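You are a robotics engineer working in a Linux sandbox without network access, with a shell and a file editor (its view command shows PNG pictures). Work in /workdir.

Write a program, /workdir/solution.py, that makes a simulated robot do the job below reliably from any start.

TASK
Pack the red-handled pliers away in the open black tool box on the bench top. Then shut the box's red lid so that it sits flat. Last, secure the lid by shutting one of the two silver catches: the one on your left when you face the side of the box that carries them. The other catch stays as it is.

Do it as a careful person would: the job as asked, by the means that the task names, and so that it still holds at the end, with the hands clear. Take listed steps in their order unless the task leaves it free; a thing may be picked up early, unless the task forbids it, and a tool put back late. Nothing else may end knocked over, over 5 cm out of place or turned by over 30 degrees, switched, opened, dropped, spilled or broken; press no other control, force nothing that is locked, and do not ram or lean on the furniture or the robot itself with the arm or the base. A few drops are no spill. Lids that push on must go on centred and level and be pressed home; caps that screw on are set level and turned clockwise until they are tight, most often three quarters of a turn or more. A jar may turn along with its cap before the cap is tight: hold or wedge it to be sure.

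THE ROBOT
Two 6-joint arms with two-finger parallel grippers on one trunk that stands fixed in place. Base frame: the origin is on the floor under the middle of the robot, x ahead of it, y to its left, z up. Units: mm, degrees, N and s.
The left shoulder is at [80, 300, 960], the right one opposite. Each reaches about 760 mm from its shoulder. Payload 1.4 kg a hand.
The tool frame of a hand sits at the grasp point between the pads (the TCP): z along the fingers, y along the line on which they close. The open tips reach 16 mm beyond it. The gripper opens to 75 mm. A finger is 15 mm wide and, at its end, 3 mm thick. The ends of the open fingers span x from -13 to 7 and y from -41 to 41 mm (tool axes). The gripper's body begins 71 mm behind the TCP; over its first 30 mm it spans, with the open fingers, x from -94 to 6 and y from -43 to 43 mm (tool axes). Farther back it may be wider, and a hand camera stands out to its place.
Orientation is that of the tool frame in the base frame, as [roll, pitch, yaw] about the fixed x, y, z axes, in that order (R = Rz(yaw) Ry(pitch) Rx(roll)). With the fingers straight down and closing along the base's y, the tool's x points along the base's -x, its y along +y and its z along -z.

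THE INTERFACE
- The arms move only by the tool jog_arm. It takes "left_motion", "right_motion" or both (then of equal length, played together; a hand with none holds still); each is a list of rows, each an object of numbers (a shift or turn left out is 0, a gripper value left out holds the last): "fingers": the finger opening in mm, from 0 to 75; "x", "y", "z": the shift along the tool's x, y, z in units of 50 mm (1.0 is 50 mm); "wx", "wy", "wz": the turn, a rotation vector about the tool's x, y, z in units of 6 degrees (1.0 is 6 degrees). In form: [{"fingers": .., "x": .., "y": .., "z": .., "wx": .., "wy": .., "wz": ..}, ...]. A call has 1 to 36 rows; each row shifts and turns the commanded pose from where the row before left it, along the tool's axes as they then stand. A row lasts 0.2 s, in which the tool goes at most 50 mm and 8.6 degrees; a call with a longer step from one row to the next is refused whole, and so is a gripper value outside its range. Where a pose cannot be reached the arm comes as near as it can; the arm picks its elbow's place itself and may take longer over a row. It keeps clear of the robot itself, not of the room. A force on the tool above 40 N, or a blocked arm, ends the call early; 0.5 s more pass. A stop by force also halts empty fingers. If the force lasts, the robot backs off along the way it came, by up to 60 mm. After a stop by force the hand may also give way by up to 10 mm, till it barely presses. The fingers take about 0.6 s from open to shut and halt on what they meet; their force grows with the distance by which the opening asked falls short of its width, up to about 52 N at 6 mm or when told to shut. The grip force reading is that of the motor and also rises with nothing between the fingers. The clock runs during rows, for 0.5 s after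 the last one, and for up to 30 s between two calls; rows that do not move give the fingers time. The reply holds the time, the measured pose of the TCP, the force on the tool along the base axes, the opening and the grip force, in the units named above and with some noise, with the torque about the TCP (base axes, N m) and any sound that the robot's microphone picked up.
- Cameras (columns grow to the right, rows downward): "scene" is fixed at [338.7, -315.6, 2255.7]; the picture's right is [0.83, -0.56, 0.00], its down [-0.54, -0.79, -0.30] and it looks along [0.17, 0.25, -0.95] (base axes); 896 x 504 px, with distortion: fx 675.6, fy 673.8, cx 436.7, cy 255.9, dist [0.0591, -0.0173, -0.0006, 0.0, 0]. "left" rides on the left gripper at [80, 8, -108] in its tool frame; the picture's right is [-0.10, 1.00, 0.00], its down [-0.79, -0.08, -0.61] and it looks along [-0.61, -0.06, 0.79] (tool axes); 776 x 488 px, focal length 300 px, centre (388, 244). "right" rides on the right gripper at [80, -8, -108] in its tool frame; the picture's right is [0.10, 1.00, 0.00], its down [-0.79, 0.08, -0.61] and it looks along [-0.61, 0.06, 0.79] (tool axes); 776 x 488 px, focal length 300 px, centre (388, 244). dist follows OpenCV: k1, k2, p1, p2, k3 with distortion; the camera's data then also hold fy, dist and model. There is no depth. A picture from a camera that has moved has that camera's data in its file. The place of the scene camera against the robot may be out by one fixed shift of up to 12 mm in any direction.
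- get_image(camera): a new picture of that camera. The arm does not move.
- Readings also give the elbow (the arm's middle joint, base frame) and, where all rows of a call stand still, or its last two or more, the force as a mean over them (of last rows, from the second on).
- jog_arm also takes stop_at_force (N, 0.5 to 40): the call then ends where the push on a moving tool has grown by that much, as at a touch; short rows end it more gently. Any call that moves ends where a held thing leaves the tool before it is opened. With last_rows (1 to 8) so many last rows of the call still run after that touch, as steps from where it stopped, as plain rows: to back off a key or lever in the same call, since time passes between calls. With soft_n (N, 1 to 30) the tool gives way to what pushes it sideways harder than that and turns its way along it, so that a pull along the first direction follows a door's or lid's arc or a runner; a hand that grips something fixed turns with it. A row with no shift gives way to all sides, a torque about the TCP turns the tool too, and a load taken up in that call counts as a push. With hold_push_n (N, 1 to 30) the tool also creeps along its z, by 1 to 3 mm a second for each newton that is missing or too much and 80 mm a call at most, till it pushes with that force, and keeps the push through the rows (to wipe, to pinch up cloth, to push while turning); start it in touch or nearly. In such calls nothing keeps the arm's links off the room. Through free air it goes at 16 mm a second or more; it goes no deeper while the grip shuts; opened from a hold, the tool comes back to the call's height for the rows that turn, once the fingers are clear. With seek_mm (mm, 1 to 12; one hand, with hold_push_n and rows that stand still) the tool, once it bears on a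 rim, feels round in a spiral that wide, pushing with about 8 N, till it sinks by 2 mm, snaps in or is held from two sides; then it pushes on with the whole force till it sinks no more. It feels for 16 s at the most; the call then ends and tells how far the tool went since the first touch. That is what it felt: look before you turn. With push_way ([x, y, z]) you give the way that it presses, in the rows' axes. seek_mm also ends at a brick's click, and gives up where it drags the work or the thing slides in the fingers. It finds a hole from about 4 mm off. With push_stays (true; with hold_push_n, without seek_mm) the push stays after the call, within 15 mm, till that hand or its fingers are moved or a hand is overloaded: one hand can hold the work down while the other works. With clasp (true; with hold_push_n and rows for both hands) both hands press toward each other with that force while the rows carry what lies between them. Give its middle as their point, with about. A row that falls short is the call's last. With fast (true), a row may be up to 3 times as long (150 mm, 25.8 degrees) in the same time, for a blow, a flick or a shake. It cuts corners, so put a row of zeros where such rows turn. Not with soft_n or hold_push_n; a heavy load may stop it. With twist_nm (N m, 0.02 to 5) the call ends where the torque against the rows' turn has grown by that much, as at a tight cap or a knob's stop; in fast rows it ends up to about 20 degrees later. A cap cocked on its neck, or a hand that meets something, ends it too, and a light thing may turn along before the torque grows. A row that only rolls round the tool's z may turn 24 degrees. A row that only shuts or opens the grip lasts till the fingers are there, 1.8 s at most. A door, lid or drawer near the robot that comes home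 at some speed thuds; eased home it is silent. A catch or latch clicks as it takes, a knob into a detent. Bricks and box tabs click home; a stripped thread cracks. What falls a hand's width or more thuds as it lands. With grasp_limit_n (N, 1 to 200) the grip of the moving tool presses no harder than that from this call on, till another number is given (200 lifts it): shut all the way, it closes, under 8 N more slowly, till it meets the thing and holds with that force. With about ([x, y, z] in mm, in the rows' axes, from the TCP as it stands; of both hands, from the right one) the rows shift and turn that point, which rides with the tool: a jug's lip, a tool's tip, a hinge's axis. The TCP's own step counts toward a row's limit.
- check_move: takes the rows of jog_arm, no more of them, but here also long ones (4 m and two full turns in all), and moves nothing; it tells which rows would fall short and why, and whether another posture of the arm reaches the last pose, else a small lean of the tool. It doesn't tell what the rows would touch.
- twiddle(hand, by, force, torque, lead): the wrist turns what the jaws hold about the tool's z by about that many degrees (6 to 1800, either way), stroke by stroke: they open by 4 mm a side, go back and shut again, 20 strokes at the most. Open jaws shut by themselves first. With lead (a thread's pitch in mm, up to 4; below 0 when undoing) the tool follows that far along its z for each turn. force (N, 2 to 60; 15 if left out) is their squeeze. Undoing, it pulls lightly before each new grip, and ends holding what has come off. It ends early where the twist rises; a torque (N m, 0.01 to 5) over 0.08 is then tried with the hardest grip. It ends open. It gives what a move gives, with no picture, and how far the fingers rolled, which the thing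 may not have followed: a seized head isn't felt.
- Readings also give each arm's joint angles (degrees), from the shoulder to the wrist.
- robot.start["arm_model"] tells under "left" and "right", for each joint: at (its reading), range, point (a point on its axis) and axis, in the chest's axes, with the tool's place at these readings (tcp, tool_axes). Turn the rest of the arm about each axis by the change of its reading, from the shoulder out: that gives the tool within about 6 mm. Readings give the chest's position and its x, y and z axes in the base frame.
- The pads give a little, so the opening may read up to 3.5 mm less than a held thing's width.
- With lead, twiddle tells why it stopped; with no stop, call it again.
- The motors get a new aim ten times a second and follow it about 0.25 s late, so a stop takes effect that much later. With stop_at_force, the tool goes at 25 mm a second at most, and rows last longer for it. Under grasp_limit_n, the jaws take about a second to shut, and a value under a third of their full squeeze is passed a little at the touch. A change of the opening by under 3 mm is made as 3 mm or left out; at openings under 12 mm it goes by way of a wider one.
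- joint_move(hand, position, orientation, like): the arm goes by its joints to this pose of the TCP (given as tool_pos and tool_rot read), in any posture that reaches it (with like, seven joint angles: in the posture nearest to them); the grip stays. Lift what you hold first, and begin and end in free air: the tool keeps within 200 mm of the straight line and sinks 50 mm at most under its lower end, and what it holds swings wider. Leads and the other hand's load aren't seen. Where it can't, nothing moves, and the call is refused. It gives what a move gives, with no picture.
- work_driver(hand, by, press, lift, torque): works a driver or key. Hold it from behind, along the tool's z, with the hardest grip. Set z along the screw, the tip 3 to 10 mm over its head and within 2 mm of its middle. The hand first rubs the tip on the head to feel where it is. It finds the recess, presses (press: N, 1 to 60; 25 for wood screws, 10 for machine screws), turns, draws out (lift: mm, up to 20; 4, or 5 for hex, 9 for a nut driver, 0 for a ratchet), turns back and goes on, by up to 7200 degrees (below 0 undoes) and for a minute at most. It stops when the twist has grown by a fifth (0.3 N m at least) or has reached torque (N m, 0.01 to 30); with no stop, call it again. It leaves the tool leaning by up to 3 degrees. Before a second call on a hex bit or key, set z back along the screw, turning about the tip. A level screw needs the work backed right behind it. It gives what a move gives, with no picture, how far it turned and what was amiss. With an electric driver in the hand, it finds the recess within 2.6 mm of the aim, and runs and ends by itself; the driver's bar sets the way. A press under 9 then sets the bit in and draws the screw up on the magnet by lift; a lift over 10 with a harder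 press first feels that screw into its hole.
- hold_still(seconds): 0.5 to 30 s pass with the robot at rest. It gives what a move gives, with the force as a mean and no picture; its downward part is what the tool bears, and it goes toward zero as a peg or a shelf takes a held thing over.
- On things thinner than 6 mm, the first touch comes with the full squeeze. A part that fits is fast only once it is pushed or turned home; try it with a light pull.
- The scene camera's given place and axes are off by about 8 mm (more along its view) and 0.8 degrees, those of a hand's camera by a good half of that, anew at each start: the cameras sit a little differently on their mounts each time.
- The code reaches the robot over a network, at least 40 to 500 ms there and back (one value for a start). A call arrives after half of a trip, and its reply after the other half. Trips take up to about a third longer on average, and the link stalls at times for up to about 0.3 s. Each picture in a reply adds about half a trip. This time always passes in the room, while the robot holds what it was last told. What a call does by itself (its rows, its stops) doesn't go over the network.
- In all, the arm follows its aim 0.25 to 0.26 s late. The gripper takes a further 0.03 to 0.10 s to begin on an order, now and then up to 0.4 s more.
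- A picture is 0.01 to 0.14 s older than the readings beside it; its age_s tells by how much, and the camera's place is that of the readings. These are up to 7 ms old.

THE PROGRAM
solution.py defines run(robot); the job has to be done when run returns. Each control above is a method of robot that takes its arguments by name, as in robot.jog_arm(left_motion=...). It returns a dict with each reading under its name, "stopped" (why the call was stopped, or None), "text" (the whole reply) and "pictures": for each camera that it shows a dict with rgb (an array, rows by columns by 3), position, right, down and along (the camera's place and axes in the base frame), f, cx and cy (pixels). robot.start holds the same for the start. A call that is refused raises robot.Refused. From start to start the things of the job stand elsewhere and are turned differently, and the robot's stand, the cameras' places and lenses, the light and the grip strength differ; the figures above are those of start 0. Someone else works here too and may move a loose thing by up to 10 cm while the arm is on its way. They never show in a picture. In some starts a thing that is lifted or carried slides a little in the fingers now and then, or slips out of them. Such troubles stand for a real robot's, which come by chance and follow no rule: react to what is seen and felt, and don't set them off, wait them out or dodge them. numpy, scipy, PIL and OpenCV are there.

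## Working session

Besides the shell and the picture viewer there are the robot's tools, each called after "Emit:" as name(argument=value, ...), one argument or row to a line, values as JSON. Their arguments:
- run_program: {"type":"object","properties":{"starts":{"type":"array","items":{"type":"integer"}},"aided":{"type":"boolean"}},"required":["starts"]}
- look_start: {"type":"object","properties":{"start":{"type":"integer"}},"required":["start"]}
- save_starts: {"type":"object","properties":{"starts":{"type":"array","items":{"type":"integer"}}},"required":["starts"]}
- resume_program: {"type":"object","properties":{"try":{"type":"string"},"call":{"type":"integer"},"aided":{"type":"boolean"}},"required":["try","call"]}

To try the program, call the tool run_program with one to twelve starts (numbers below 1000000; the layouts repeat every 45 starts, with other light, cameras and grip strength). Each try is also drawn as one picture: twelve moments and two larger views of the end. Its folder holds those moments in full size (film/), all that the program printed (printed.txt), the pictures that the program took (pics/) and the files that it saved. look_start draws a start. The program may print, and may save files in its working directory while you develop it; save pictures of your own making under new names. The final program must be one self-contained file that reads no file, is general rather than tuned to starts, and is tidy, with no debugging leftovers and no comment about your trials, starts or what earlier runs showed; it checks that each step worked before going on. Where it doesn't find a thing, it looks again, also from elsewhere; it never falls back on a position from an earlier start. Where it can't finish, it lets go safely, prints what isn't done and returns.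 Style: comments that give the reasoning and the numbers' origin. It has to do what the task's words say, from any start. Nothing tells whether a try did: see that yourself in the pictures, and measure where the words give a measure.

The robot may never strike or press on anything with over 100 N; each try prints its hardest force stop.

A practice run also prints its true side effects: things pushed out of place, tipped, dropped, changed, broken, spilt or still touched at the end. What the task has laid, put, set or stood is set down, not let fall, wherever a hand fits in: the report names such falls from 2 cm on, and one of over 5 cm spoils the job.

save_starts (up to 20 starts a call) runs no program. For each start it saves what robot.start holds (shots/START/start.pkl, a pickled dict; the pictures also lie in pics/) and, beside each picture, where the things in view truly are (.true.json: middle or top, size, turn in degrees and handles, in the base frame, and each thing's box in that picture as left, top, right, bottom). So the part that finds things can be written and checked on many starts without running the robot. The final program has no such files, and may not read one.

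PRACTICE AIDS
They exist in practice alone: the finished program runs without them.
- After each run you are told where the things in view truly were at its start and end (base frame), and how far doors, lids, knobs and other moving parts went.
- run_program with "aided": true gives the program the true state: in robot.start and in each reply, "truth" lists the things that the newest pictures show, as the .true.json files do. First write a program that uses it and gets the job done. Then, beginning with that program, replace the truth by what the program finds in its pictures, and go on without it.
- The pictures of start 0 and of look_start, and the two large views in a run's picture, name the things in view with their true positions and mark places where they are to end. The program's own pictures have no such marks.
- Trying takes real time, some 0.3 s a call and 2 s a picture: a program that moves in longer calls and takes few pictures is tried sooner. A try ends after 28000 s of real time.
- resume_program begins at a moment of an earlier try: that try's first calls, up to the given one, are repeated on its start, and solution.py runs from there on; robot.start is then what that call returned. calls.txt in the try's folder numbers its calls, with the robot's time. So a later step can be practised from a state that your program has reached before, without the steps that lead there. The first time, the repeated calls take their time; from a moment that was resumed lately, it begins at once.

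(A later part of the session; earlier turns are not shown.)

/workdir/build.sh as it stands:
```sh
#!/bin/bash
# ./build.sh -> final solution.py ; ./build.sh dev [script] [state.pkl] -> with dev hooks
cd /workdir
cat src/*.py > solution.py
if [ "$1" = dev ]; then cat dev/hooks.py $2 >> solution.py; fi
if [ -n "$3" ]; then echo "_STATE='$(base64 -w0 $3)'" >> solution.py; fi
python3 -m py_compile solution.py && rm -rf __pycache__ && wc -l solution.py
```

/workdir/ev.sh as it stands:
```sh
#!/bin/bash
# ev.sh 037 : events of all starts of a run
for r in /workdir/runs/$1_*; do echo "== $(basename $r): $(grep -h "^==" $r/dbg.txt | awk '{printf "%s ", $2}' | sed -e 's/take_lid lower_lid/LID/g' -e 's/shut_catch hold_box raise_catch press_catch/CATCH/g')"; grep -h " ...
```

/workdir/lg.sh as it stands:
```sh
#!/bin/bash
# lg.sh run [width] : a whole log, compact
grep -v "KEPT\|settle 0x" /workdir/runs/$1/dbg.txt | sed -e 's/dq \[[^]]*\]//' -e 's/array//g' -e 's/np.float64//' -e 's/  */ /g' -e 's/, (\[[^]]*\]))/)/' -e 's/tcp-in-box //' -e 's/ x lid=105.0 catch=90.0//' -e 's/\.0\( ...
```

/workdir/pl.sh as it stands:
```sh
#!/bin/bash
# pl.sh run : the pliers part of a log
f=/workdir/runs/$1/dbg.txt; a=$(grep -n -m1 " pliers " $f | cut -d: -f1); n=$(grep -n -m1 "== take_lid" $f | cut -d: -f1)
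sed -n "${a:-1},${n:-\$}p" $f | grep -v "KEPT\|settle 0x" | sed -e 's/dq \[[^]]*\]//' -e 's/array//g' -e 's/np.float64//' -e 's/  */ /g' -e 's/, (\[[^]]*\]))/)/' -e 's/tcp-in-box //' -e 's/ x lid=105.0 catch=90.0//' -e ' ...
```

```bash
cd /workdir && ./ev.sh 049; cat runs/049_*/printed.txt; for r in runs/049_*; do echo $r $(grep -h "truth pliers" $r/dbg.txt | tail -1 | cut -c1-100); done; grep -h see_swing runs/049_*/dbg.txt | cut -c1-100
```

```text
== 049_start0: nudge pick_up lay_down lay_down LID CATCH 
   #109 ['left', 'right']  stopped in row 9 (right hand): the arm was blocked ['heard: click']
 #69 pliers True (66, 92) tries 16 [ 716.8  -17.2 -160.6] 0 [([708.0, -9.0, 872.0], -160.0)]
== 049_start16: pick_up lay_down LID CATCH 
   #99 ['left']  stopped in row 6 (left hand): the held thing left the tool []
 #54 pliers True (68, 92) tries 16 [697.7  21.2  -0.3] 1 [([703.0, 11.0, 872.0], 0.0)]
== 049_start19: nudge pick_up hand_over hand_over lay_down LID CATCH 
   #136 ['left']  stopped in row 4 (left hand): the held thing left the tool []
 #86 pliers True (68, 92) tries 16 [ 628.1  127.7 -182.5] 0 [([629.0, 127.0, 872.0], 178.0)]
== 049_start2: nudge pick_up lay_down LID CATCH 
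   #106 ['left', 'right']  stopped in row 8 (right hand): the arm was blocked ['heard: click']
 #65 pliers True (69, 92) tries 16 [703.5  -7.3 349.9] 0 [([704.0, -22.0, 872.0], -12.0)]
== 049_start48: pick_up hand_over lay_down LID CATCH 
 #75 pliers True (67, 92) tries 16 [696.8 101.1 158.8] 0 [([697.0, 109.0, 872.0], 159.0)]
== 049_start53: nudge pick_up hand_over lay_down LID CATCH 
   #123 ['left', 'right']  stopped in row 8 (right hand): the arm was blocked ['heard: click']
 #81 pliers True (75, 92) tries 8 [707.5 111.8 339.3] 0 [([702.0, 120.0, 872.0], -21.0)]
== 049_start54: pick_up lay_down pick_up lay_down LID CATCH 
   #34 ['right']  stopped in row 4 (right hand): the held thing left the tool []
   #124 ['right']  stopped in row 5 (left hand): the held thing left the tool []
 #80 pliers True (76, 92) tries 8 [651.6 109.2 175.7] 1 [([649.0, 127.0, 872.0], 177.0)]
== 049_start55: nudge pick_up pick_up hand_over lay_down LID CATCH 
   #45 ['right']  stopped in row 11 (right hand): the held thing left the tool []
   #138 ['left']  stopped in row 4 (left hand): the held thing left the tool []
 #94 pliers True (66, 92) tries 16 [635.4 145.  339.3] 0 [([646.0, 153.0, 872.0], -19.0)]
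== 049_start57: pick_up hand_over lay_down LID CATCH 
 #67 pliers True (65, 92) tries 16 [628.7 149.6 338.5] 1 [([630.0, 154.0, 872.0], -20.0)]
== 049_start60: pick_up pick_up lay_down pick_up lay_down hand_over lay_down LID CATCH 
   #36 ['right']  stopped in row 11 (right hand): the held thing left the tool []
   #51 ['right']  stopped in row 3 (right hand): the held thing left the tool []
   #161 ['left']  stopped in row 5 (left hand): the held thing left the tool []
 #113 pliers True (61, 92) tries 16 [707.2 -38.3  26. ] 1 [([719.0, -32.0, 872.0], 27.0)]
runs/049_start0 #96 truth pliers@[708, -9, 872]/-160.0/1 x lid=-0.0 catch=90.0 ol box@[677, -31, 921]/4.0/0
runs/049_start16 #82 truth pliers@[704, 11, 872]/0.0/1 x lid=-0.0 catch=90.0 ol box@[676, -14, 921]/-26.0/0
runs/049_start19 #114 truth pliers@[629, 126, 872]/178.0/179 x lid=-0.0 catch=90.0 ol box@[682, 131, 921]/22.0/0
runs/049_start2 #91 truth pliers@[704, -22, 872]/-12.0/1 x lid=-0.0 catch=90.0 ol box@[692, -43, 921]/10.0/0
runs/049_start48 #101 truth pliers@[697, 109, 872]/158.0/1 x lid=-0.0 catch=90.0 ol box@[668, 122, 921]/-12.0/0
runs/049_start53 #108 truth pliers@[702, 120, 872]/-21.0/1 x lid=-0.0 catch=90.0 ol box@[697, 152, 921]/1.0/0
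runs/049_start54 #107 truth pliers@[649, 127, 872]/177.0/1 x lid=-0.0 catch=90.0 ol box@[667, 70, 921]/7.0/0
runs/049_start55 #120 truth pliers@[646, 153, 872]/-19.0/179 x lid=-0.0 catch=90.0 ol box@[710, 127, 921]/0.0/0
runs/049_start57 #93 truth pliers@[630, 154, 872]/-20.0/179 x lid=-0.0 catch=90.0 ol box@[684, 144, 921]/0.0/0
runs/049_start60 #142 truth pliers@[719, -32, 872]/27.0/1 x lid=-0.0 catch=90.0 ol box@[710, -2, 921]/0.0/0
 #45 see_swing right True best 29 71 as is 2 36 moved [ -3.6  -0.1   1.5   1.7 -36.    1.8]
 #48 see_swing right False best 26 72 as is 24 72 moved [ 0. -0.  0. -0.  0. -0.]
 #38 see_swing right False best 40 77 as is 40 78 moved [ 0.  0. -0.  0. -0.  0.]
 #48 see_swing right True best 11 24 as is 0 0 moved [-4.5  0.   1.8 -2.3  0.4 -1.6]
 #54 see_swing right False best 4 18 as is 7 24 moved [ 0. -0.  0. -0. -0.  0.]
 #69 see_swing left False best 12 65 as is 19 73 moved [ 0.  0.  0. -0.  0. -0.]
 #47 see_swing right False best 45 82 as is 40 81 moved [-0.  0. -0.  0.  0.  0.]
 #44 see_swing right False best 25 79 as is 31 79 moved [ 0.  0. -0.  0. -0.  0.]
 #59 see_swing left False best 7 23 as is 8 23 moved [ 0.  0. -0. -0.  0. -0.]
 #47 see_swing right False best 13 75 as is 0 25 moved [ 0.  0.  0. -0. -0.  0.]
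 #61 see_swing left False best 39 78 as is 39 79 moved [-0.  0. -0.  0.  0.  0.]
 #60 see_swing right False best 33 73 as is 35 73 moved [ 0.  0.  0. -0. -0.  0.]
 #64 see_swing right False best 52 80 as is 52 80 moved [ 0.  0. -0.  0. -0.  0.]
 #78 see_swing left False best 41 53 as is 36 52 moved [ 0.  0.  0. -0.  0. -0.]
 #37 see_swing right False best 50 79 as is 50 79 moved [ 0.  0. -0.  0. -0.  0.]
 #51 see_swing left False best 36 52 as is 43 57 moved [ 0.  0.  0. -0.  0. -0.]
 #75 see_swing right True best 44 78 as is 0 0 moved [  2.2  -0.3  -2.8  -0.5 -48.1   0.2]
 #81 see_swing right False best 26 77 as is 28 74 moved [-0. -0.  0. -0.  0. -0.]
 #95 see_swing left False best 40 76 as is 28 75 moved [-0.  0. -0.  0.  0.  0.]
```

```bash
cd /workdir; ./pl.sh 049_start0 110 | grep -v " look \| settle " | sed -n '/== lay_down/,$p' | sed -e 's/ ol box@.*//' -e 's/F \[[^]]*\]//' | cut -c1-100; for r in runs/049_*; do echo $r $(sed -n '/== lower_lid/,/== shut_catch/p' $r/dbg.txt | grep -c thud) $(grep -h "squeeze" $r/dbg.txt | tail -1 | sed -e 's/array//g' -e 's/  */ /g'); done
```

```text
== lay_down #43 right 
 plan_landing right 23.2 points 1 steep 4 tilt [42, 42]
 #44 t=108 r to [ 652.4 -41.1 1136.9] err [-2.2 -2.4 -2.8]  w 23.4 
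 #45 see_swing right True best 29 71 as is 2 36 moved [ -3.6 -0.1 1.5 1.7 -36. 1.8]
 #46 truth pliers@[693, -10, 1114]/-159.0/11
 plan_landing right 14.4 points 7 steep 13 tilt [61, 45]
== lay_down #46 right 
 plan_landing right 14.4 points 7 steep 13 tilt [61, 45]
 #47 t=113 r to [ 641.3 -42.3 1135.5] err [ -0.5 -1. -10.7]  w 23.4 
 #48 see_swing right False best 26 72 as is 24 72 moved [ 0. -0. 0. -0. 0. -0.]
 #50 t=116 r to [ 641.1 -41.9 1135.5] err [ -0.8 -0.7 -12.1]  w 23.4 
 #52 t=120 r to [ 652.8 -38.5 1092.9] err [-1.6 -1.3 9.4]  w 23.4 
 #53 t=122 r to [ 661.5 -36.5 1049.5] err [-1.4 -1.4 8.7]  w 23.4 
 #54 t=124 r to [ 667.1 -36. 1005.6] err [-1.4 -1. 9.7]  w 23.4 
 #55 t=126 r to [669.6 -36.8 961.5] err [-1.1 0.9 7.6]  w 23.4 
 #56 t=128 r to [668.9 -39.1 917.5] err [-0. 0. 8.6]  w 23.4 
 #57 grip right (0, 15) {} -> 23.9 18.0
 #58 t=131 r to [667.1 -40.4 899.1] err [ 6.4 3.2 26.8]  w 23.9 
 #59 t=132 r to [665.9 -40.8 890.1] err [ 7.5 3.9 27.7]  w 23.9 
 #60 t=134 r to [665.5 -40.9 881. ] err [ 6.8 3.7 24.8]  w 23.7 
 #61 t=136 r to [665.6 -40.8 875.9] err [ 6.7 3.9 24.5]  w 23.7 
 #62 t=138 r to [672.3 -36.9 900.5] err [ -5. -1.9 -14.3]  w 23.7 ('push', [0, 0, -4])
 #63 grip right (0, 2) {} -> 23.9 5.7
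 #64 t=141 r to [665.6 -40.8 875.9] err [-0.8 0.5 5.2]  w 23.9 ('push', [0, 0, -3])
 #65 grip right (41.4,) {} -> 41.1 0.1
 #66 t=150 r to [ 641.1 -41.9 1135.5] err [0.9 0.3 5.3]  w 41.1 
 #67 truth pliers@[708, -9, 872]/-160.0/1
 #68 t=155 r to [ 539.5 -110.3 1095.9] err [ 0.3 -1.4 -2.2]  w 41.1 
 #69 pliers True (66, 92) tries 16 [ 716.8 -17.2 -160.6] 0 [([708, -9, 872], -160)]
 #70 t=161 r to [ 270. -340. 1010.] err [-2.2 -0.6 0.9]  w 41.1 
 #71 t=166 l to [ 331.6 -11.4 1115.7] err [-0.8 -0.9 0.9]  w 74.9 
 #73 fit_lid True 105 [(41, 156), (44, 158), (47, 163), (100, 109)] [681.7 -33.7 4.3]
== take_lid #73
runs/049_start0 1 #109 squeeze ('left', 30, ([-113.2, 85.2, 161.7])) ('right', 29, ([-107.3, -127. , 147.5]))
runs/049_start16 1 #94 squeeze ('left', 18, ([-114.4, 92.8, 161.8])) ('right', 16, ([-115.3, -125.3, 154.2]))
runs/049_start19 1 #130 squeeze ('left', 18, ([-111.6, 87.9, 159.5])) ('right', 16, ([-112. , -127.7, 155.3]))
runs/049_start2 1 #106 squeeze ('left', 30, ([-110. , 88. , 162.2])) ('right', 29, ([-105. , -126.2, 146.7]))
runs/049_start48 1 #113 squeeze ('left', 18, ([-113.1, 89.7, 162.3])) ('right', 16, ([-114.8, -126.9, 154.5]))
runs/049_start53 1 #123 squeeze ('left', 30, ([-112.6, 84.3, 161.4])) ('right', 29, ([-116.7, -123.3, 152.4]))
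runs/049_start54 1 #121 squeeze ('left', 18, ([-111.3, 87.4, 159.3])) ('right', 16, ([-113.1, -123.7, 152.6]))
runs/049_start55 1 #133 squeeze ('left', 12, ([-113.9, 86.7, 159.8])) ('right', 10, ([-115.1, -121.9, 154.8]))
runs/049_start57 1 #104 squeeze ('left', 12, ([-113.4, 87.1, 161.4])) ('right', 10, ([-113.8, -124.5, 152.6]))
runs/049_start60 1 #156 squeeze ('left', 18, ([-113.4, 86. , 159. ])) ('right', 16, ([-113.3, -123. , 151.1]))
```

```bash
cd /workdir && ./lg.sh 049_start0 130 | sed -n '/== take_lid/,$p' | sed -e 's/ ol box@.*//' | cut -c1-125
```

```text
== take_lid #73
 #74 grip left (75,) {} -> 74.9 0.0
 #75 t=174 l to [ 418.5 120. 1126.6] err [-1.3 0. 1.2] F [1.6, -2.2, 1.4] w 74.9 
 #76 look left True (25, 34) tries 1 box [681.6 -32.1 4.2] moved [-0.4 -3. 0. ] [ 0.5 0. -0.2 -2.6 1. -1.2] [-8. -3. 1.5]
 #77 t=176 l to [ 438.6 123.5 1126.6] err [-0.3 0.1 -2.3] F [-2.9, 0.8, -1.5] w 74.9 
 #78 settle 1x err [ 0.7 -0.5 -0.5]
 #79 t=179 l to [ 473.5 126.1 1126.6] err [-0. 0.5 0.3] F [-2.9, 0.6, -0.9] w 74.9 
 #80 grip left (0, 10) {} -> 54.9 10.2
 #81 truth pliers@[708, -9, 872]/-160.0/1
== lower_lid #81 [-50. -0.1 -0. ]
 #82 t=187 l to [ 488.2 -74.7 1066.9] err [-0.2 -2.5 3.9] F [-2.8, 4.1, -1.4] w 54.9 ('push', [-0, 1, 2])
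 #83 grip left (75,) {} -> 74.9 0.2
 #84 t=193 l to [ 503.5 -87.1 1042.9] err [-1.1 -2.7 2.5] F [-4.7, 5.5, -5.7] w 74.9 ('push', [-0, 0, 3])
 #85 ['left'] STOP/TEXT None ['heard: thud']
 #85 t=196 l to [ 462. -87. 1060.2] err [ 0.5 4.4 13. ] F [0.5, 2, -3] w 74.9 ('push', [-0, 0, 3])
 #86 grip left (0, 10) {} -> 0 0.1
 #87 truth pliers@[708, -9, 872]/-160.0/1 x lid=-0 catch=90
 #88 t=204 l to [ 330.9 -11.7 1108.3] err [-0.2 -0.9 -2.3] F [0.5, -4.8, 1.2] w 0 
 #89 look left True (108, 143) tries 1 box [680.8 -34.2 3.9] moved [ 0.8 0.5 -0. ] [ 0.5 0. -0.2 -2.5 1.1 -1.3] [-8. -3. 1.4]
 #90 fit_lid True 0 [(109, 143), (52, 159), (43, 158), (39, 103)] [680.8 -33.9 3.9]
== shut_catch #90
== hold_box #90
 #91 grip left (50,) {} -> 49.9 0.0
 #92 t=214 l to [ 544.8 92.4 1056.8] err [0.5 1.1 2.9] F [1.4, 0, 0.3] w 49.9 
 #93 look left True (54, 77) tries 1 box [680.8 -33.4 3.9] moved [ 0.2 -1.2 0.8] [ 0.5 -0.1 -0.1 -2.6 1. -1.5] [-7.7 -3.5 1.4
 #94 t=216 l to [ 555.3 67.6 1035. ] err [-1.1 1. 1.7] F [-2.3, 0.8, -0.1] w 49.9 
 #95 t=218 l to [ 558.3 60.3 1028.8] err [-2.4 -2.7 1.9] F [-5.6, 2.4, 2.3] w 50.2 ('push', [0, -2, -4])
 #96 truth pliers@[708, -9, 872]/-160.0/1 x lid=-0 catch=90
== raise_catch #96 [72.3 71.9 86.2 73.3 77.4]
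 #97 grip right (0,) {} -> 0 30.2
 #98 t=224 r to [ 563.4 -260.2 933.1] err [ 1.7 -2.5 -5.2] F [0.6, -0.1, 0.2] w 0 
 #99 look right True (61, 64) tries 1 box [680.8 -33.1 3.9] moved [-0.2 -0.4 -1.2] [ 0.1 -0. 0. 2.7 2.4 0.8] [14.1 2.8 -1.9]
 #100 t=227 r to [ 577.1 -204.5 914.4] err [-0.3 -0.9 -4.3] F [6.2, -4.1, -1.8] w 0 
 #101 t=231 r to [ 575.6 -182. 997.9] err [ 2.5 -3.6 -7.1] F [6.4, -2.5, -1] w 0 
 #102 t=232 r to [ 576.6 -195.9 997. ] err [-1.2 -0.4 1. ] F [-5.7, 3.5, 0.7] w 0 
 #103 truth x lid=-0 catch=4.6
== press_catch #103 [72.3 71.9 86.2 73.3 77.4]
 #104 t=234 r to [ 576.8 -199.1 1013.8] err [-0.9 -0.5 1.4] F [1.1, -0.3, 0.6] w 0 
 #105 t=236 r to [ 575.9 -186.2 1014.7] err [-0. -1.4 -1.8] F [6.7, -4.1, 0.9] w 0 ('push', [-0, 1, 0])
 #106 t=238 r to [ 575.9 -187.5 1012.8] err [-1.4 1.1 0.8] F [-0.9, -1.5, -1.5] w 0 ('push', [-0, 5, 0])
 #107 squeeze ('left', 12) ('right', 10, ([-111.9, -130.5, 149.5]))
 #108 squeeze ('left', 18) ('right', 16, ([-111.8, -130.3, 150. ]))
 #109 ['left', 'right'] STOP/TEXT stopped in row 9 (right hand): the arm was blocked ['heard: click']
 #109 squeeze ('left', 30) ('right', 29, ([-107.3, -127. , 147.5]))
 #110 truth x lid=-0 catch=-0
 #111 truth x lid=-0 catch=-0
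 #112 t=249 r to [ 579. -182.2 1011.3] err [-0.3 -0.6 -0.1] F [6.8, -4.8, 0.4] w 0 
 #113 t=251 r to [ 566.3 -229.2 1022.2] err [-4. 9.6 -1.2] F [1.9, 0.1, 0.7] w 0 
 #114 t=252 l to [ 557.6 56.5 1032.1] err [ 0.1 -0. -0. ] F [3.8, 1.7, 3.1] w 49.1 
 #115 t=255 l to [ 542.7 92.9 1063. ] err [-2.3 -6.3 -8.3] F [5.6, -1.4, 1] w 48.9 
 #116 fix_aim right True
 #117 t=260 r to [ 270. -340. 1010.] err [ 1.1 -0. -1.1] F [2.9, -1.4, 1.5] w 0 
 #118 fix_aim left True
 #119 t=265 l to [ 270. 340. 1010.] err [-1.2 0.7 -1. ] F [2.3, 0.2, 2.9] w 48.9 
```

```bash
cd /workdir && for r in runs/03[3-9]_* runs/04*; do n=$(grep -c " squeeze" $r/dbg.txt 2>/dev/null); if [ "$n" -gt 0 ]; then echo "$(basename $r | sed 's/_start/:/') n=$n $(grep -h 'STOP/TEXT' $r/dbg.txt | grep "'left', 'right'" | sed -e 's/.*STOP.TEXT//' -e 's/stopped in row/r/' -e 's/the commanded pose is now the measured one//' -e 's/the arm was//' -e 's/heard: //' | tr -d '\n' | cut -c1-110)"; fi; done 2>/dev/null | awk '{ if ($2!="n=1" && $2!="n=2") print; c[$2]++ } END {for (k in c) print k, c[k]}'
```

```text
033:4 n=3  r 9 (right hand):  blocked;  ['click']
034:19 n=5  r 8 (right hand):  blocked;  [] None ['click']
034:2 n=3  r 8 (right hand):  blocked;  ['click']
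034:28 n=3  r 7 (right hand):  blocked (hand on something outside);  ['click']
034:9 n=3  r 8 (right hand):  blocked;  ['click']
036:1 n=3  r 8 (right hand):  blocked;  ['click']
036:10 n=3  r 8 (right hand):  blocked;  ['click']
036:13 n=5  r 3 (left hand): the held thing left the tool;  [] None ['click']
037:20 n=3  r 8 (right hand):  blocked;  ['click']
037:22 n=3  r 7 (right hand):  blocked;  ['click']
037:27 n=3  None ['click']
037:28 n=3  r 7 (right hand):  blocked;  ['click']
037:29 n=3  r 8 (left hand):  blocked;  ['click']
038:17 n=3  r 8 (left hand):  blocked;  ['click']
038:2 n=3  r 8 (right hand):  blocked;  ['click']
038:20 n=3  r 8 (right hand):  blocked;  ['click']
038:4 n=3  r 9 (right hand):  blocked;  ['click']
038:9 n=3  r 8 (right hand):  blocked;  ['click']
040:47 n=3  r 8 (right hand):  blocked;  ['click']
040:65 n=3  r 8 (right hand):  blocked;  ['click']
040:69 n=3  r 6 (right hand): the force on the tool passed its limit at 40 N (the readings are from after the stop);  ['c
042:46 n=3  r 8 (right hand):  blocked;  ['click']
042:50 n=3  r 9 (left hand):  blocked;  ['click']
042:51 n=3  r 6 (right hand): the force on the tool passed its limit at 40 N (the readings are from after the stop);  ['c
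042:56 n=3  r 8 (right hand):  blocked;  ['click']
042:70 n=3  r 7 (right hand):  blocked;  ['click']
043:59 n=3  r 7 (right hand):  blocked;  ['click']
043:69 n=3  r 8 (right hand):  blocked;  ['click']
049:0 n=3  r 9 (right hand):  blocked;  ['click']
049:2 n=3  r 8 (right hand):  blocked;  ['click']
049:53 n=3  r 8 (right hand):  blocked;  ['click']
n=5 2
n=1 12
n=2 30
n=3 29
```

```bash
cd /workdir && ./build.sh && (python3 -m pyflakes solution.py; python3 -m pycodestyle --max-line-length=130 solution.py | head -30; python3 -m pylint --version) 2>&1 | head -40; awk '{l=length($0); if (l>120) c120++; if (l>130) c130++; if (l>140) c140++} END {print c120,c130,c140}' solution.py; python3 - <<'EOF'
import ast,re,collections
s=open('/workdir/solution.py').read();t=ast.parse(s)
names=collections.Counter(re.findall(r'[A-Za-z_]\w*',s))
for n in ast.walk(t):
    if isinstance(n,(ast.FunctionDef,ast.ClassDef)) and names[n.name]<2: print('unused def',n.name)
    if isinstance(n,ast.Name) and isinstance(n.ctx,ast.Store) and names[n.id]<2: print('unused',n.id,n.lineno)
    if isinstance(n,ast.Attribute) and isinstance(n.ctx,ast.Store) and names[n.attr]<2: print('unused attr',n.attr)
for f in ast.walk(t):
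    if isinstance(f,ast.FunctionDef):
        loads={n.id for n in ast.walk(f) if isinstance(n,ast.Name) and isinstance(n.ctx,ast.Load)}
        st={n.id for n in ast.walk(f) if isinstance(n,ast.Name) and isinstance(n.ctx,ast.Store)}|{a.arg for a in f.args.args}
        u=st-loads-{'_','self'}
        if u: print(f.name,u)
EOF
awk 'length($0)>125 {print FILENAME":"FNR": "length($0)}' src/*.py | tr '\n' ' '
```

```text
1793 solution.py
python3.13: No module named pyflakes
python3.13: No module named pycodestyle
python3.13: No module named pylint
40 10 
red_patches {'count'}
src/1_geom.py:167: 128 src/1_geom.py:225: 137 src/1_geom.py:233: 127 src/2_vision.py:105: 126 src/2_vision.py:154: 131 src/2_vision.py:253: 126 src/3_rig.py:118: 126 src/3_rig.py:130: 126 src/4_sight.py:152: 126 src/5_moves.py:38: 128 src/6_pliers.py:77: 126 src/6_pliers.py:97: 127 src/6_pliers.py:101: 131 src/6_pliers.py:165: 127 src/6_pliers.py:224: 134 src/6_pliers.py:313: 131 src/6_pliers.py:375: 131 src/6_pliers.py:401: 133 src/7_lid.py:26: 129 src/7_lid.py:109: 140 src/7_lid.py:124: 132 src/7_lid.py:156: 135 src/7_lid.py:198: 126 
```

```bash
cd /workdir && awk 'length($0)>120 {print FILENAME":"FNR":"$0}' src/*.py | sed 's#src/##'
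```

```text
1_geom.py:167:        sections = [(13, -6, 4, 4), (0, -10, 4, 6), (-15, -22, 3, 9), (-30, -40, 1, 13), (-45, -60, -2, 18), (-60, -76, -6, 24)]
1_geom.py:225:    return np.stack([PIVOT + x * np.cos(angle) - y * np.sin(angle), x * np.sin(angle) + y * np.cos(angle), points[:, 2] + 0 * angle], -1)
1_geom.py:233:    return np.interp(x, [-86, -40, -10, 12, 32, 70, 86], [53, 54, 50, 44, 24, 24, 13]) + np.abs(x - PIVOT) * np.radians(spread)
2_vision.py:100:            edges += [(start + (end - start) * (k + 0.5) / count, unit(end - start), sides[i], face) for k in range(count)]
2_vision.py:105:LID_EDGES = LID_EDGES[(np.abs(LID_EDGES[:, 0] - (0, -104, RIM)) > (140, 2, 2)).any(1)]     # keepers and a lip break that edge
2_vision.py:154:    profile = np.array([(-46.2, 0, -45), (-15.6, 0, 3.7), (-3.9, 0, 16), (6, 0, 16), (6, 3, 16), (6, 7.2, -9.9), (6.3, 21.6, -45)])
2_vision.py:253:    count, labels, stats, _ = cv2.connectedComponentsWithStats(((view.maps[RED] > 0.5) & (view.hidden == 0)).astype(np.uint8))
3_rig.py:118:            for centres, radii in self.arm(hand).parts(self.angles(hand), self.opening(hand))[:4 if hand == camera else None]:
3_rig.py:130:                                            lambda x: inverse(self.mount[hand] @ displacement(x[MOUNT[hand]])), (0.4, 0.1), 2)
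3_rig.py:155:        """Rows are steps from the aim, which a stop leaves unknown by the joints' sag. A joint move sets it outright."""
3_rig.py:177:        cost = np.r_[0, np.cumsum(np.maximum(length(steps[:, :3]) / pace, length(steps[:, 3:]) / min(7, pace / 3)) + 1e-9)]
3_rig.py:194:        return self.jog({hand: rows_through(hand, self.command[hand] + shares * Arm(hand).give(self.angles(hand), force))
3_rig.py:202:            commands.append(q - self.belief.x[OFFSETS[hand]] + self.bias[hand] + self.lag[hand] + Arm(hand).give(q, force))
4_sight.py:6:CELLS = np.stack(np.meshgrid(np.arange(420, 920, CELL), np.arange(-760, 200, CELL), BENCH + 6, indexing='ij'), -1)[:, :, 0]
4_sight.py:42:            tries += [self.match_box(view, self.belief.reset(BOX, place, (25, 25, 7))) for place in self.box_guesses(view)]
4_sight.py:53:        """A last look before the hand closes in. It refines the box's place, unless someone has moved that altogether."""
4_sight.py:152:        return ndimage.map_coordinates(room, 1 + np.moveaxis(points - CELLS[0, 0], -1, 0)[:2] / CELL, order=1, mode='nearest')
5_moves.py:7:    return shift(*np.moveaxis(place, -1, 0)) @ turn('z', heading) @ turn('y', -np.asarray(tilt)) @ DOWN @ turn('z', roll)
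5_moves.py:28:        """How far in from the bench's edge the carried pliers are: should they slip out, they must not reach the floor."""
5_moves.py:38:        return least(*[clearance((grip + length(centres - grip)[..., None] * way, radii), solid_box(self.box)) for way in ways])
5_moves.py:45:            return start + t * (goal - start) + 3 * t * (1 - t) * ((1 - t) * bends[..., None, :6] + t * bends[..., None, 6:])
6_pliers.py:12:                   for heading, tilt, lean in itertools.product((0, 180), (0, 12, 24, 32, 38, 43), (0, -most, most))], float)
6_pliers.py:53:    return arms.find_pliers(arms.look('right')) and length(pliers_balls(arms.pliers, arms.spread)[0] - before).max() < 22
6_pliers.py:76:SWINGS = np.array(list(itertools.product((-1, 1), (-66, -46, -22, 8, 36, 60), (20, 40, 65, 95))), float)    # side, x, mm
6_pliers.py:77:POSTURES = np.array(list(itertools.product((0, -25, 18, 35), (0, 25, 40, 48, 53, 57), (0, -45, 45, -65, 65, -90, 90))), float)
6_pliers.py:97:    return pointing((now @ shift(x, side * aside, TIP_RADIUS - PLIERS_HEIGHT))[..., :3, 3], heading, tilt, roll) @ inverse(TIP)
6_pliers.py:101:    """The swing that leaves the best grasp, or comes nearest to one, and shoves the pliers against nothing. None if none helps."""
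6_pliers.py:139:    arms.belief = arms.belief.reset(PLIERS, (*after[:2, 3], np.degrees(np.arctan2(after[1, 0], after[0, 0]))), (15, 15, 10))
6_pliers.py:165:        room = least(room + 2, clearance(balls, blocks), 12 + clearance(balls, bench_block(level - BENCH), BEYOND_FINGERS), 24)
6_pliers.py:224:            rooms = least(reach + 2, clearance(balls, blocks), 12 + clearance(balls, bench_block(spot[2, 3] - BENCH), BEYOND_FINGERS))
6_pliers.py:243:        above = least(clearance(arms.balls(hand, top), solid_box(arms.box)) - 30, joint_room(top) - 25, 2 * (top[:, 2] - 32))
6_pliers.py:313:                rooms += [gap(*balls), least(right_room, left_room, clearance(balls[0], blocks), clearance(balls[1], blocks)) - 10]
6_pliers.py:375:    """Find the pliers with the right hand's camera: where they were, where the scene camera has them, or anywhere within reach."""
6_pliers.py:401:            by_right = by_left if by_left > plenty else plan_lay(arms, 'right', inverse(grasp(x, heading, tilt)), box_floor(arms))[1]
7_lid.py:26:            rooms += [room, clearance(balls, others), clearance(balls, lid_block(box, angle) + body_blocks(box), BEYOND_FINGERS)]
7_lid.py:109:    between_tips = shift(x, HINGE[0] - SEAT_OPENING / 2 * np.cos(np.radians(slant)), LID_TOP - SEAT_OPENING / 2 * np.sin(np.radians(slant)))
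7_lid.py:122:            rooms += [room - 5, clearance(balls, others, BEYOND_FINGERS), 20 + 2 * clearance(balls, others, BEYOND_TIPS)]
7_lid.py:124:        return np.minimum(least(*rooms, 15 + joint_room(q + bend)), 20) - 0.5 * length(bend) - 0.1 * np.abs(plan[:, 0] - LEFT_CATCH)
7_lid.py:156:            rooms += [room, 10 + clearance(balls, others), 10 + 2 * clearance(balls, catch_block(box, LEFT_CATCH, angle), BEYOND_TIPS)]
7_lid.py:198:        others = shut_box_blocks(arms.box) + catch_block(arms.box, RIGHT_CATCH) + arms.arm('left').blocks(arms.angles('left'))
```

```bash
cd /workdir && cat dev/sim.py | head -70
```

```text
# kinematic dry run of solution.py: rows move an ideal arm; pictures are the start's
import sys,os,pickle,json,time,numpy as np
os.makedirs('/tmp/dry',exist_ok=True);os.chdir('/tmp/dry');open('dbg.txt','w')
exec(open('/workdir/solution.py').read())
class Dry:
    Refused=RuntimeError
    def __init__(s,n):
        s.start=pickle.load(open(f'/workdir/shots/{n}/start.pkl','rb'));s.start['truth']=json.load(open(f'/workdir/shots/{n}/pics/000_scene.true.json'))['things'];s.r=dict(s.start,stopped=None,text='');s.n=0
    def T(s,h):
        T=shift(*s.r[h+'_tool_pos']);T[:3,:3]=Rotation.from_euler('xyz',s.r[h+'_tool_rot'],degrees=True).as_matrix();return T
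    def jog_arm(s,**k):
        s.n+=1;assert s.n<3000
        for h in SIDE:
            T=s.T(h);rows=k.get(h+'_motion',[]);assert len(rows)<=36
            for r in rows:
                d=np.array([r.get(a,0) for a in('x','y','z','wx','wy','wz')])*(50,50,50,6,6,6);assert length(d[:3])<=50 and length(d[3:])<=8.6,d
                T=T@displacement(d);s.r[h+'_width']=r.get('fingers',s.r[h+'_width'])
            s.r[h+'_tool_pos']=T[:3,3].tolist();s.r[h+'_tool_rot']=Rotation.from_matrix(T[:3,:3]).as_euler('xyz',degrees=True).tolist();s.r['clock']+=.2*len(rows)
        return dict(s.r)
    def joint_move(s,**k): return dict(s.r)
    def hold_still(s,**k): return dict(s.r)
    def check_move(s,**k): return dict(s.r)
    def get_image(s,camera):
        s.n+=1;assert s.n<3000;p=dict(s.start['pictures'][camera])
        if camera in SIDE:
            T0=shift(*s.start[camera+'_tool_pos']);T0[:3,:3]=Rotation.from_euler('xyz',s.start[camera+'_tool_rot'],degrees=True).as_matrix()
            C=s.T(camera)@inverse(T0)@given_pose(p);p.update(position=C[:3,3],right=C[:3,0],down=C[:3,1],along=C[:3,2],rgb=0*p['rgb']+100)
        return dict(pictures={camera:p},stopped=None,text='')
Mover.calibrate=lambda s,h:None
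def _g(s,h,o,f=200):
    s.jog({h:[{"fingers":float(o)}]})
    import inspect
    names=[fr.function for fr in inspect.stack()[:5]]
    if o==0 and 'take_lid' in names: s.jog({h:[{'fingers':55.}]});return 55
    if o==0:
        fr=inspect.stack()[1];L=fr.frame.f_locals
        if fr.function=='pick_up': o=pliers_width(L['plan'][0])
        if fr.function=='hand_over': o=pliers_width(L['taking'][0,3])
        if o: s.jog({h:[{"fingers":float(o)}]})
    return o
def _fp(s,view,inside=False):
    if not s.pliers_known:
        t=[t for t in s.robot.start['truth'] if t['name']=='pliers'][0];s.belief.x[PLIERS]=(*t['centre'][:2],t['yaw'])
    s.pliers_known=True;return True
Mover.find_pliers=_fp
_pc=press_catch
def press_catch(a,p): _pc(a,p);a.clicked=True
def _fl(s,c): return True
Mover.grip=_g
_f0=Rig.follow
Rig.follow=lambda s,h,p,pace=30,push=None,**k:_f0(s,h,p,pace,(0,0,0),**k)
PLIERS_WEIGHT=0*PLIERS_WEIGHT
Rig.settle=lambda s,*a,**k:None
Mover.fit_lid=lambda s,c:True
see_load=lambda a:True
for n in sys.argv[1:]:
    t=time.time();run(Dry(int(n)));print(n,'dry ok',round(time.time()-t,1))
```

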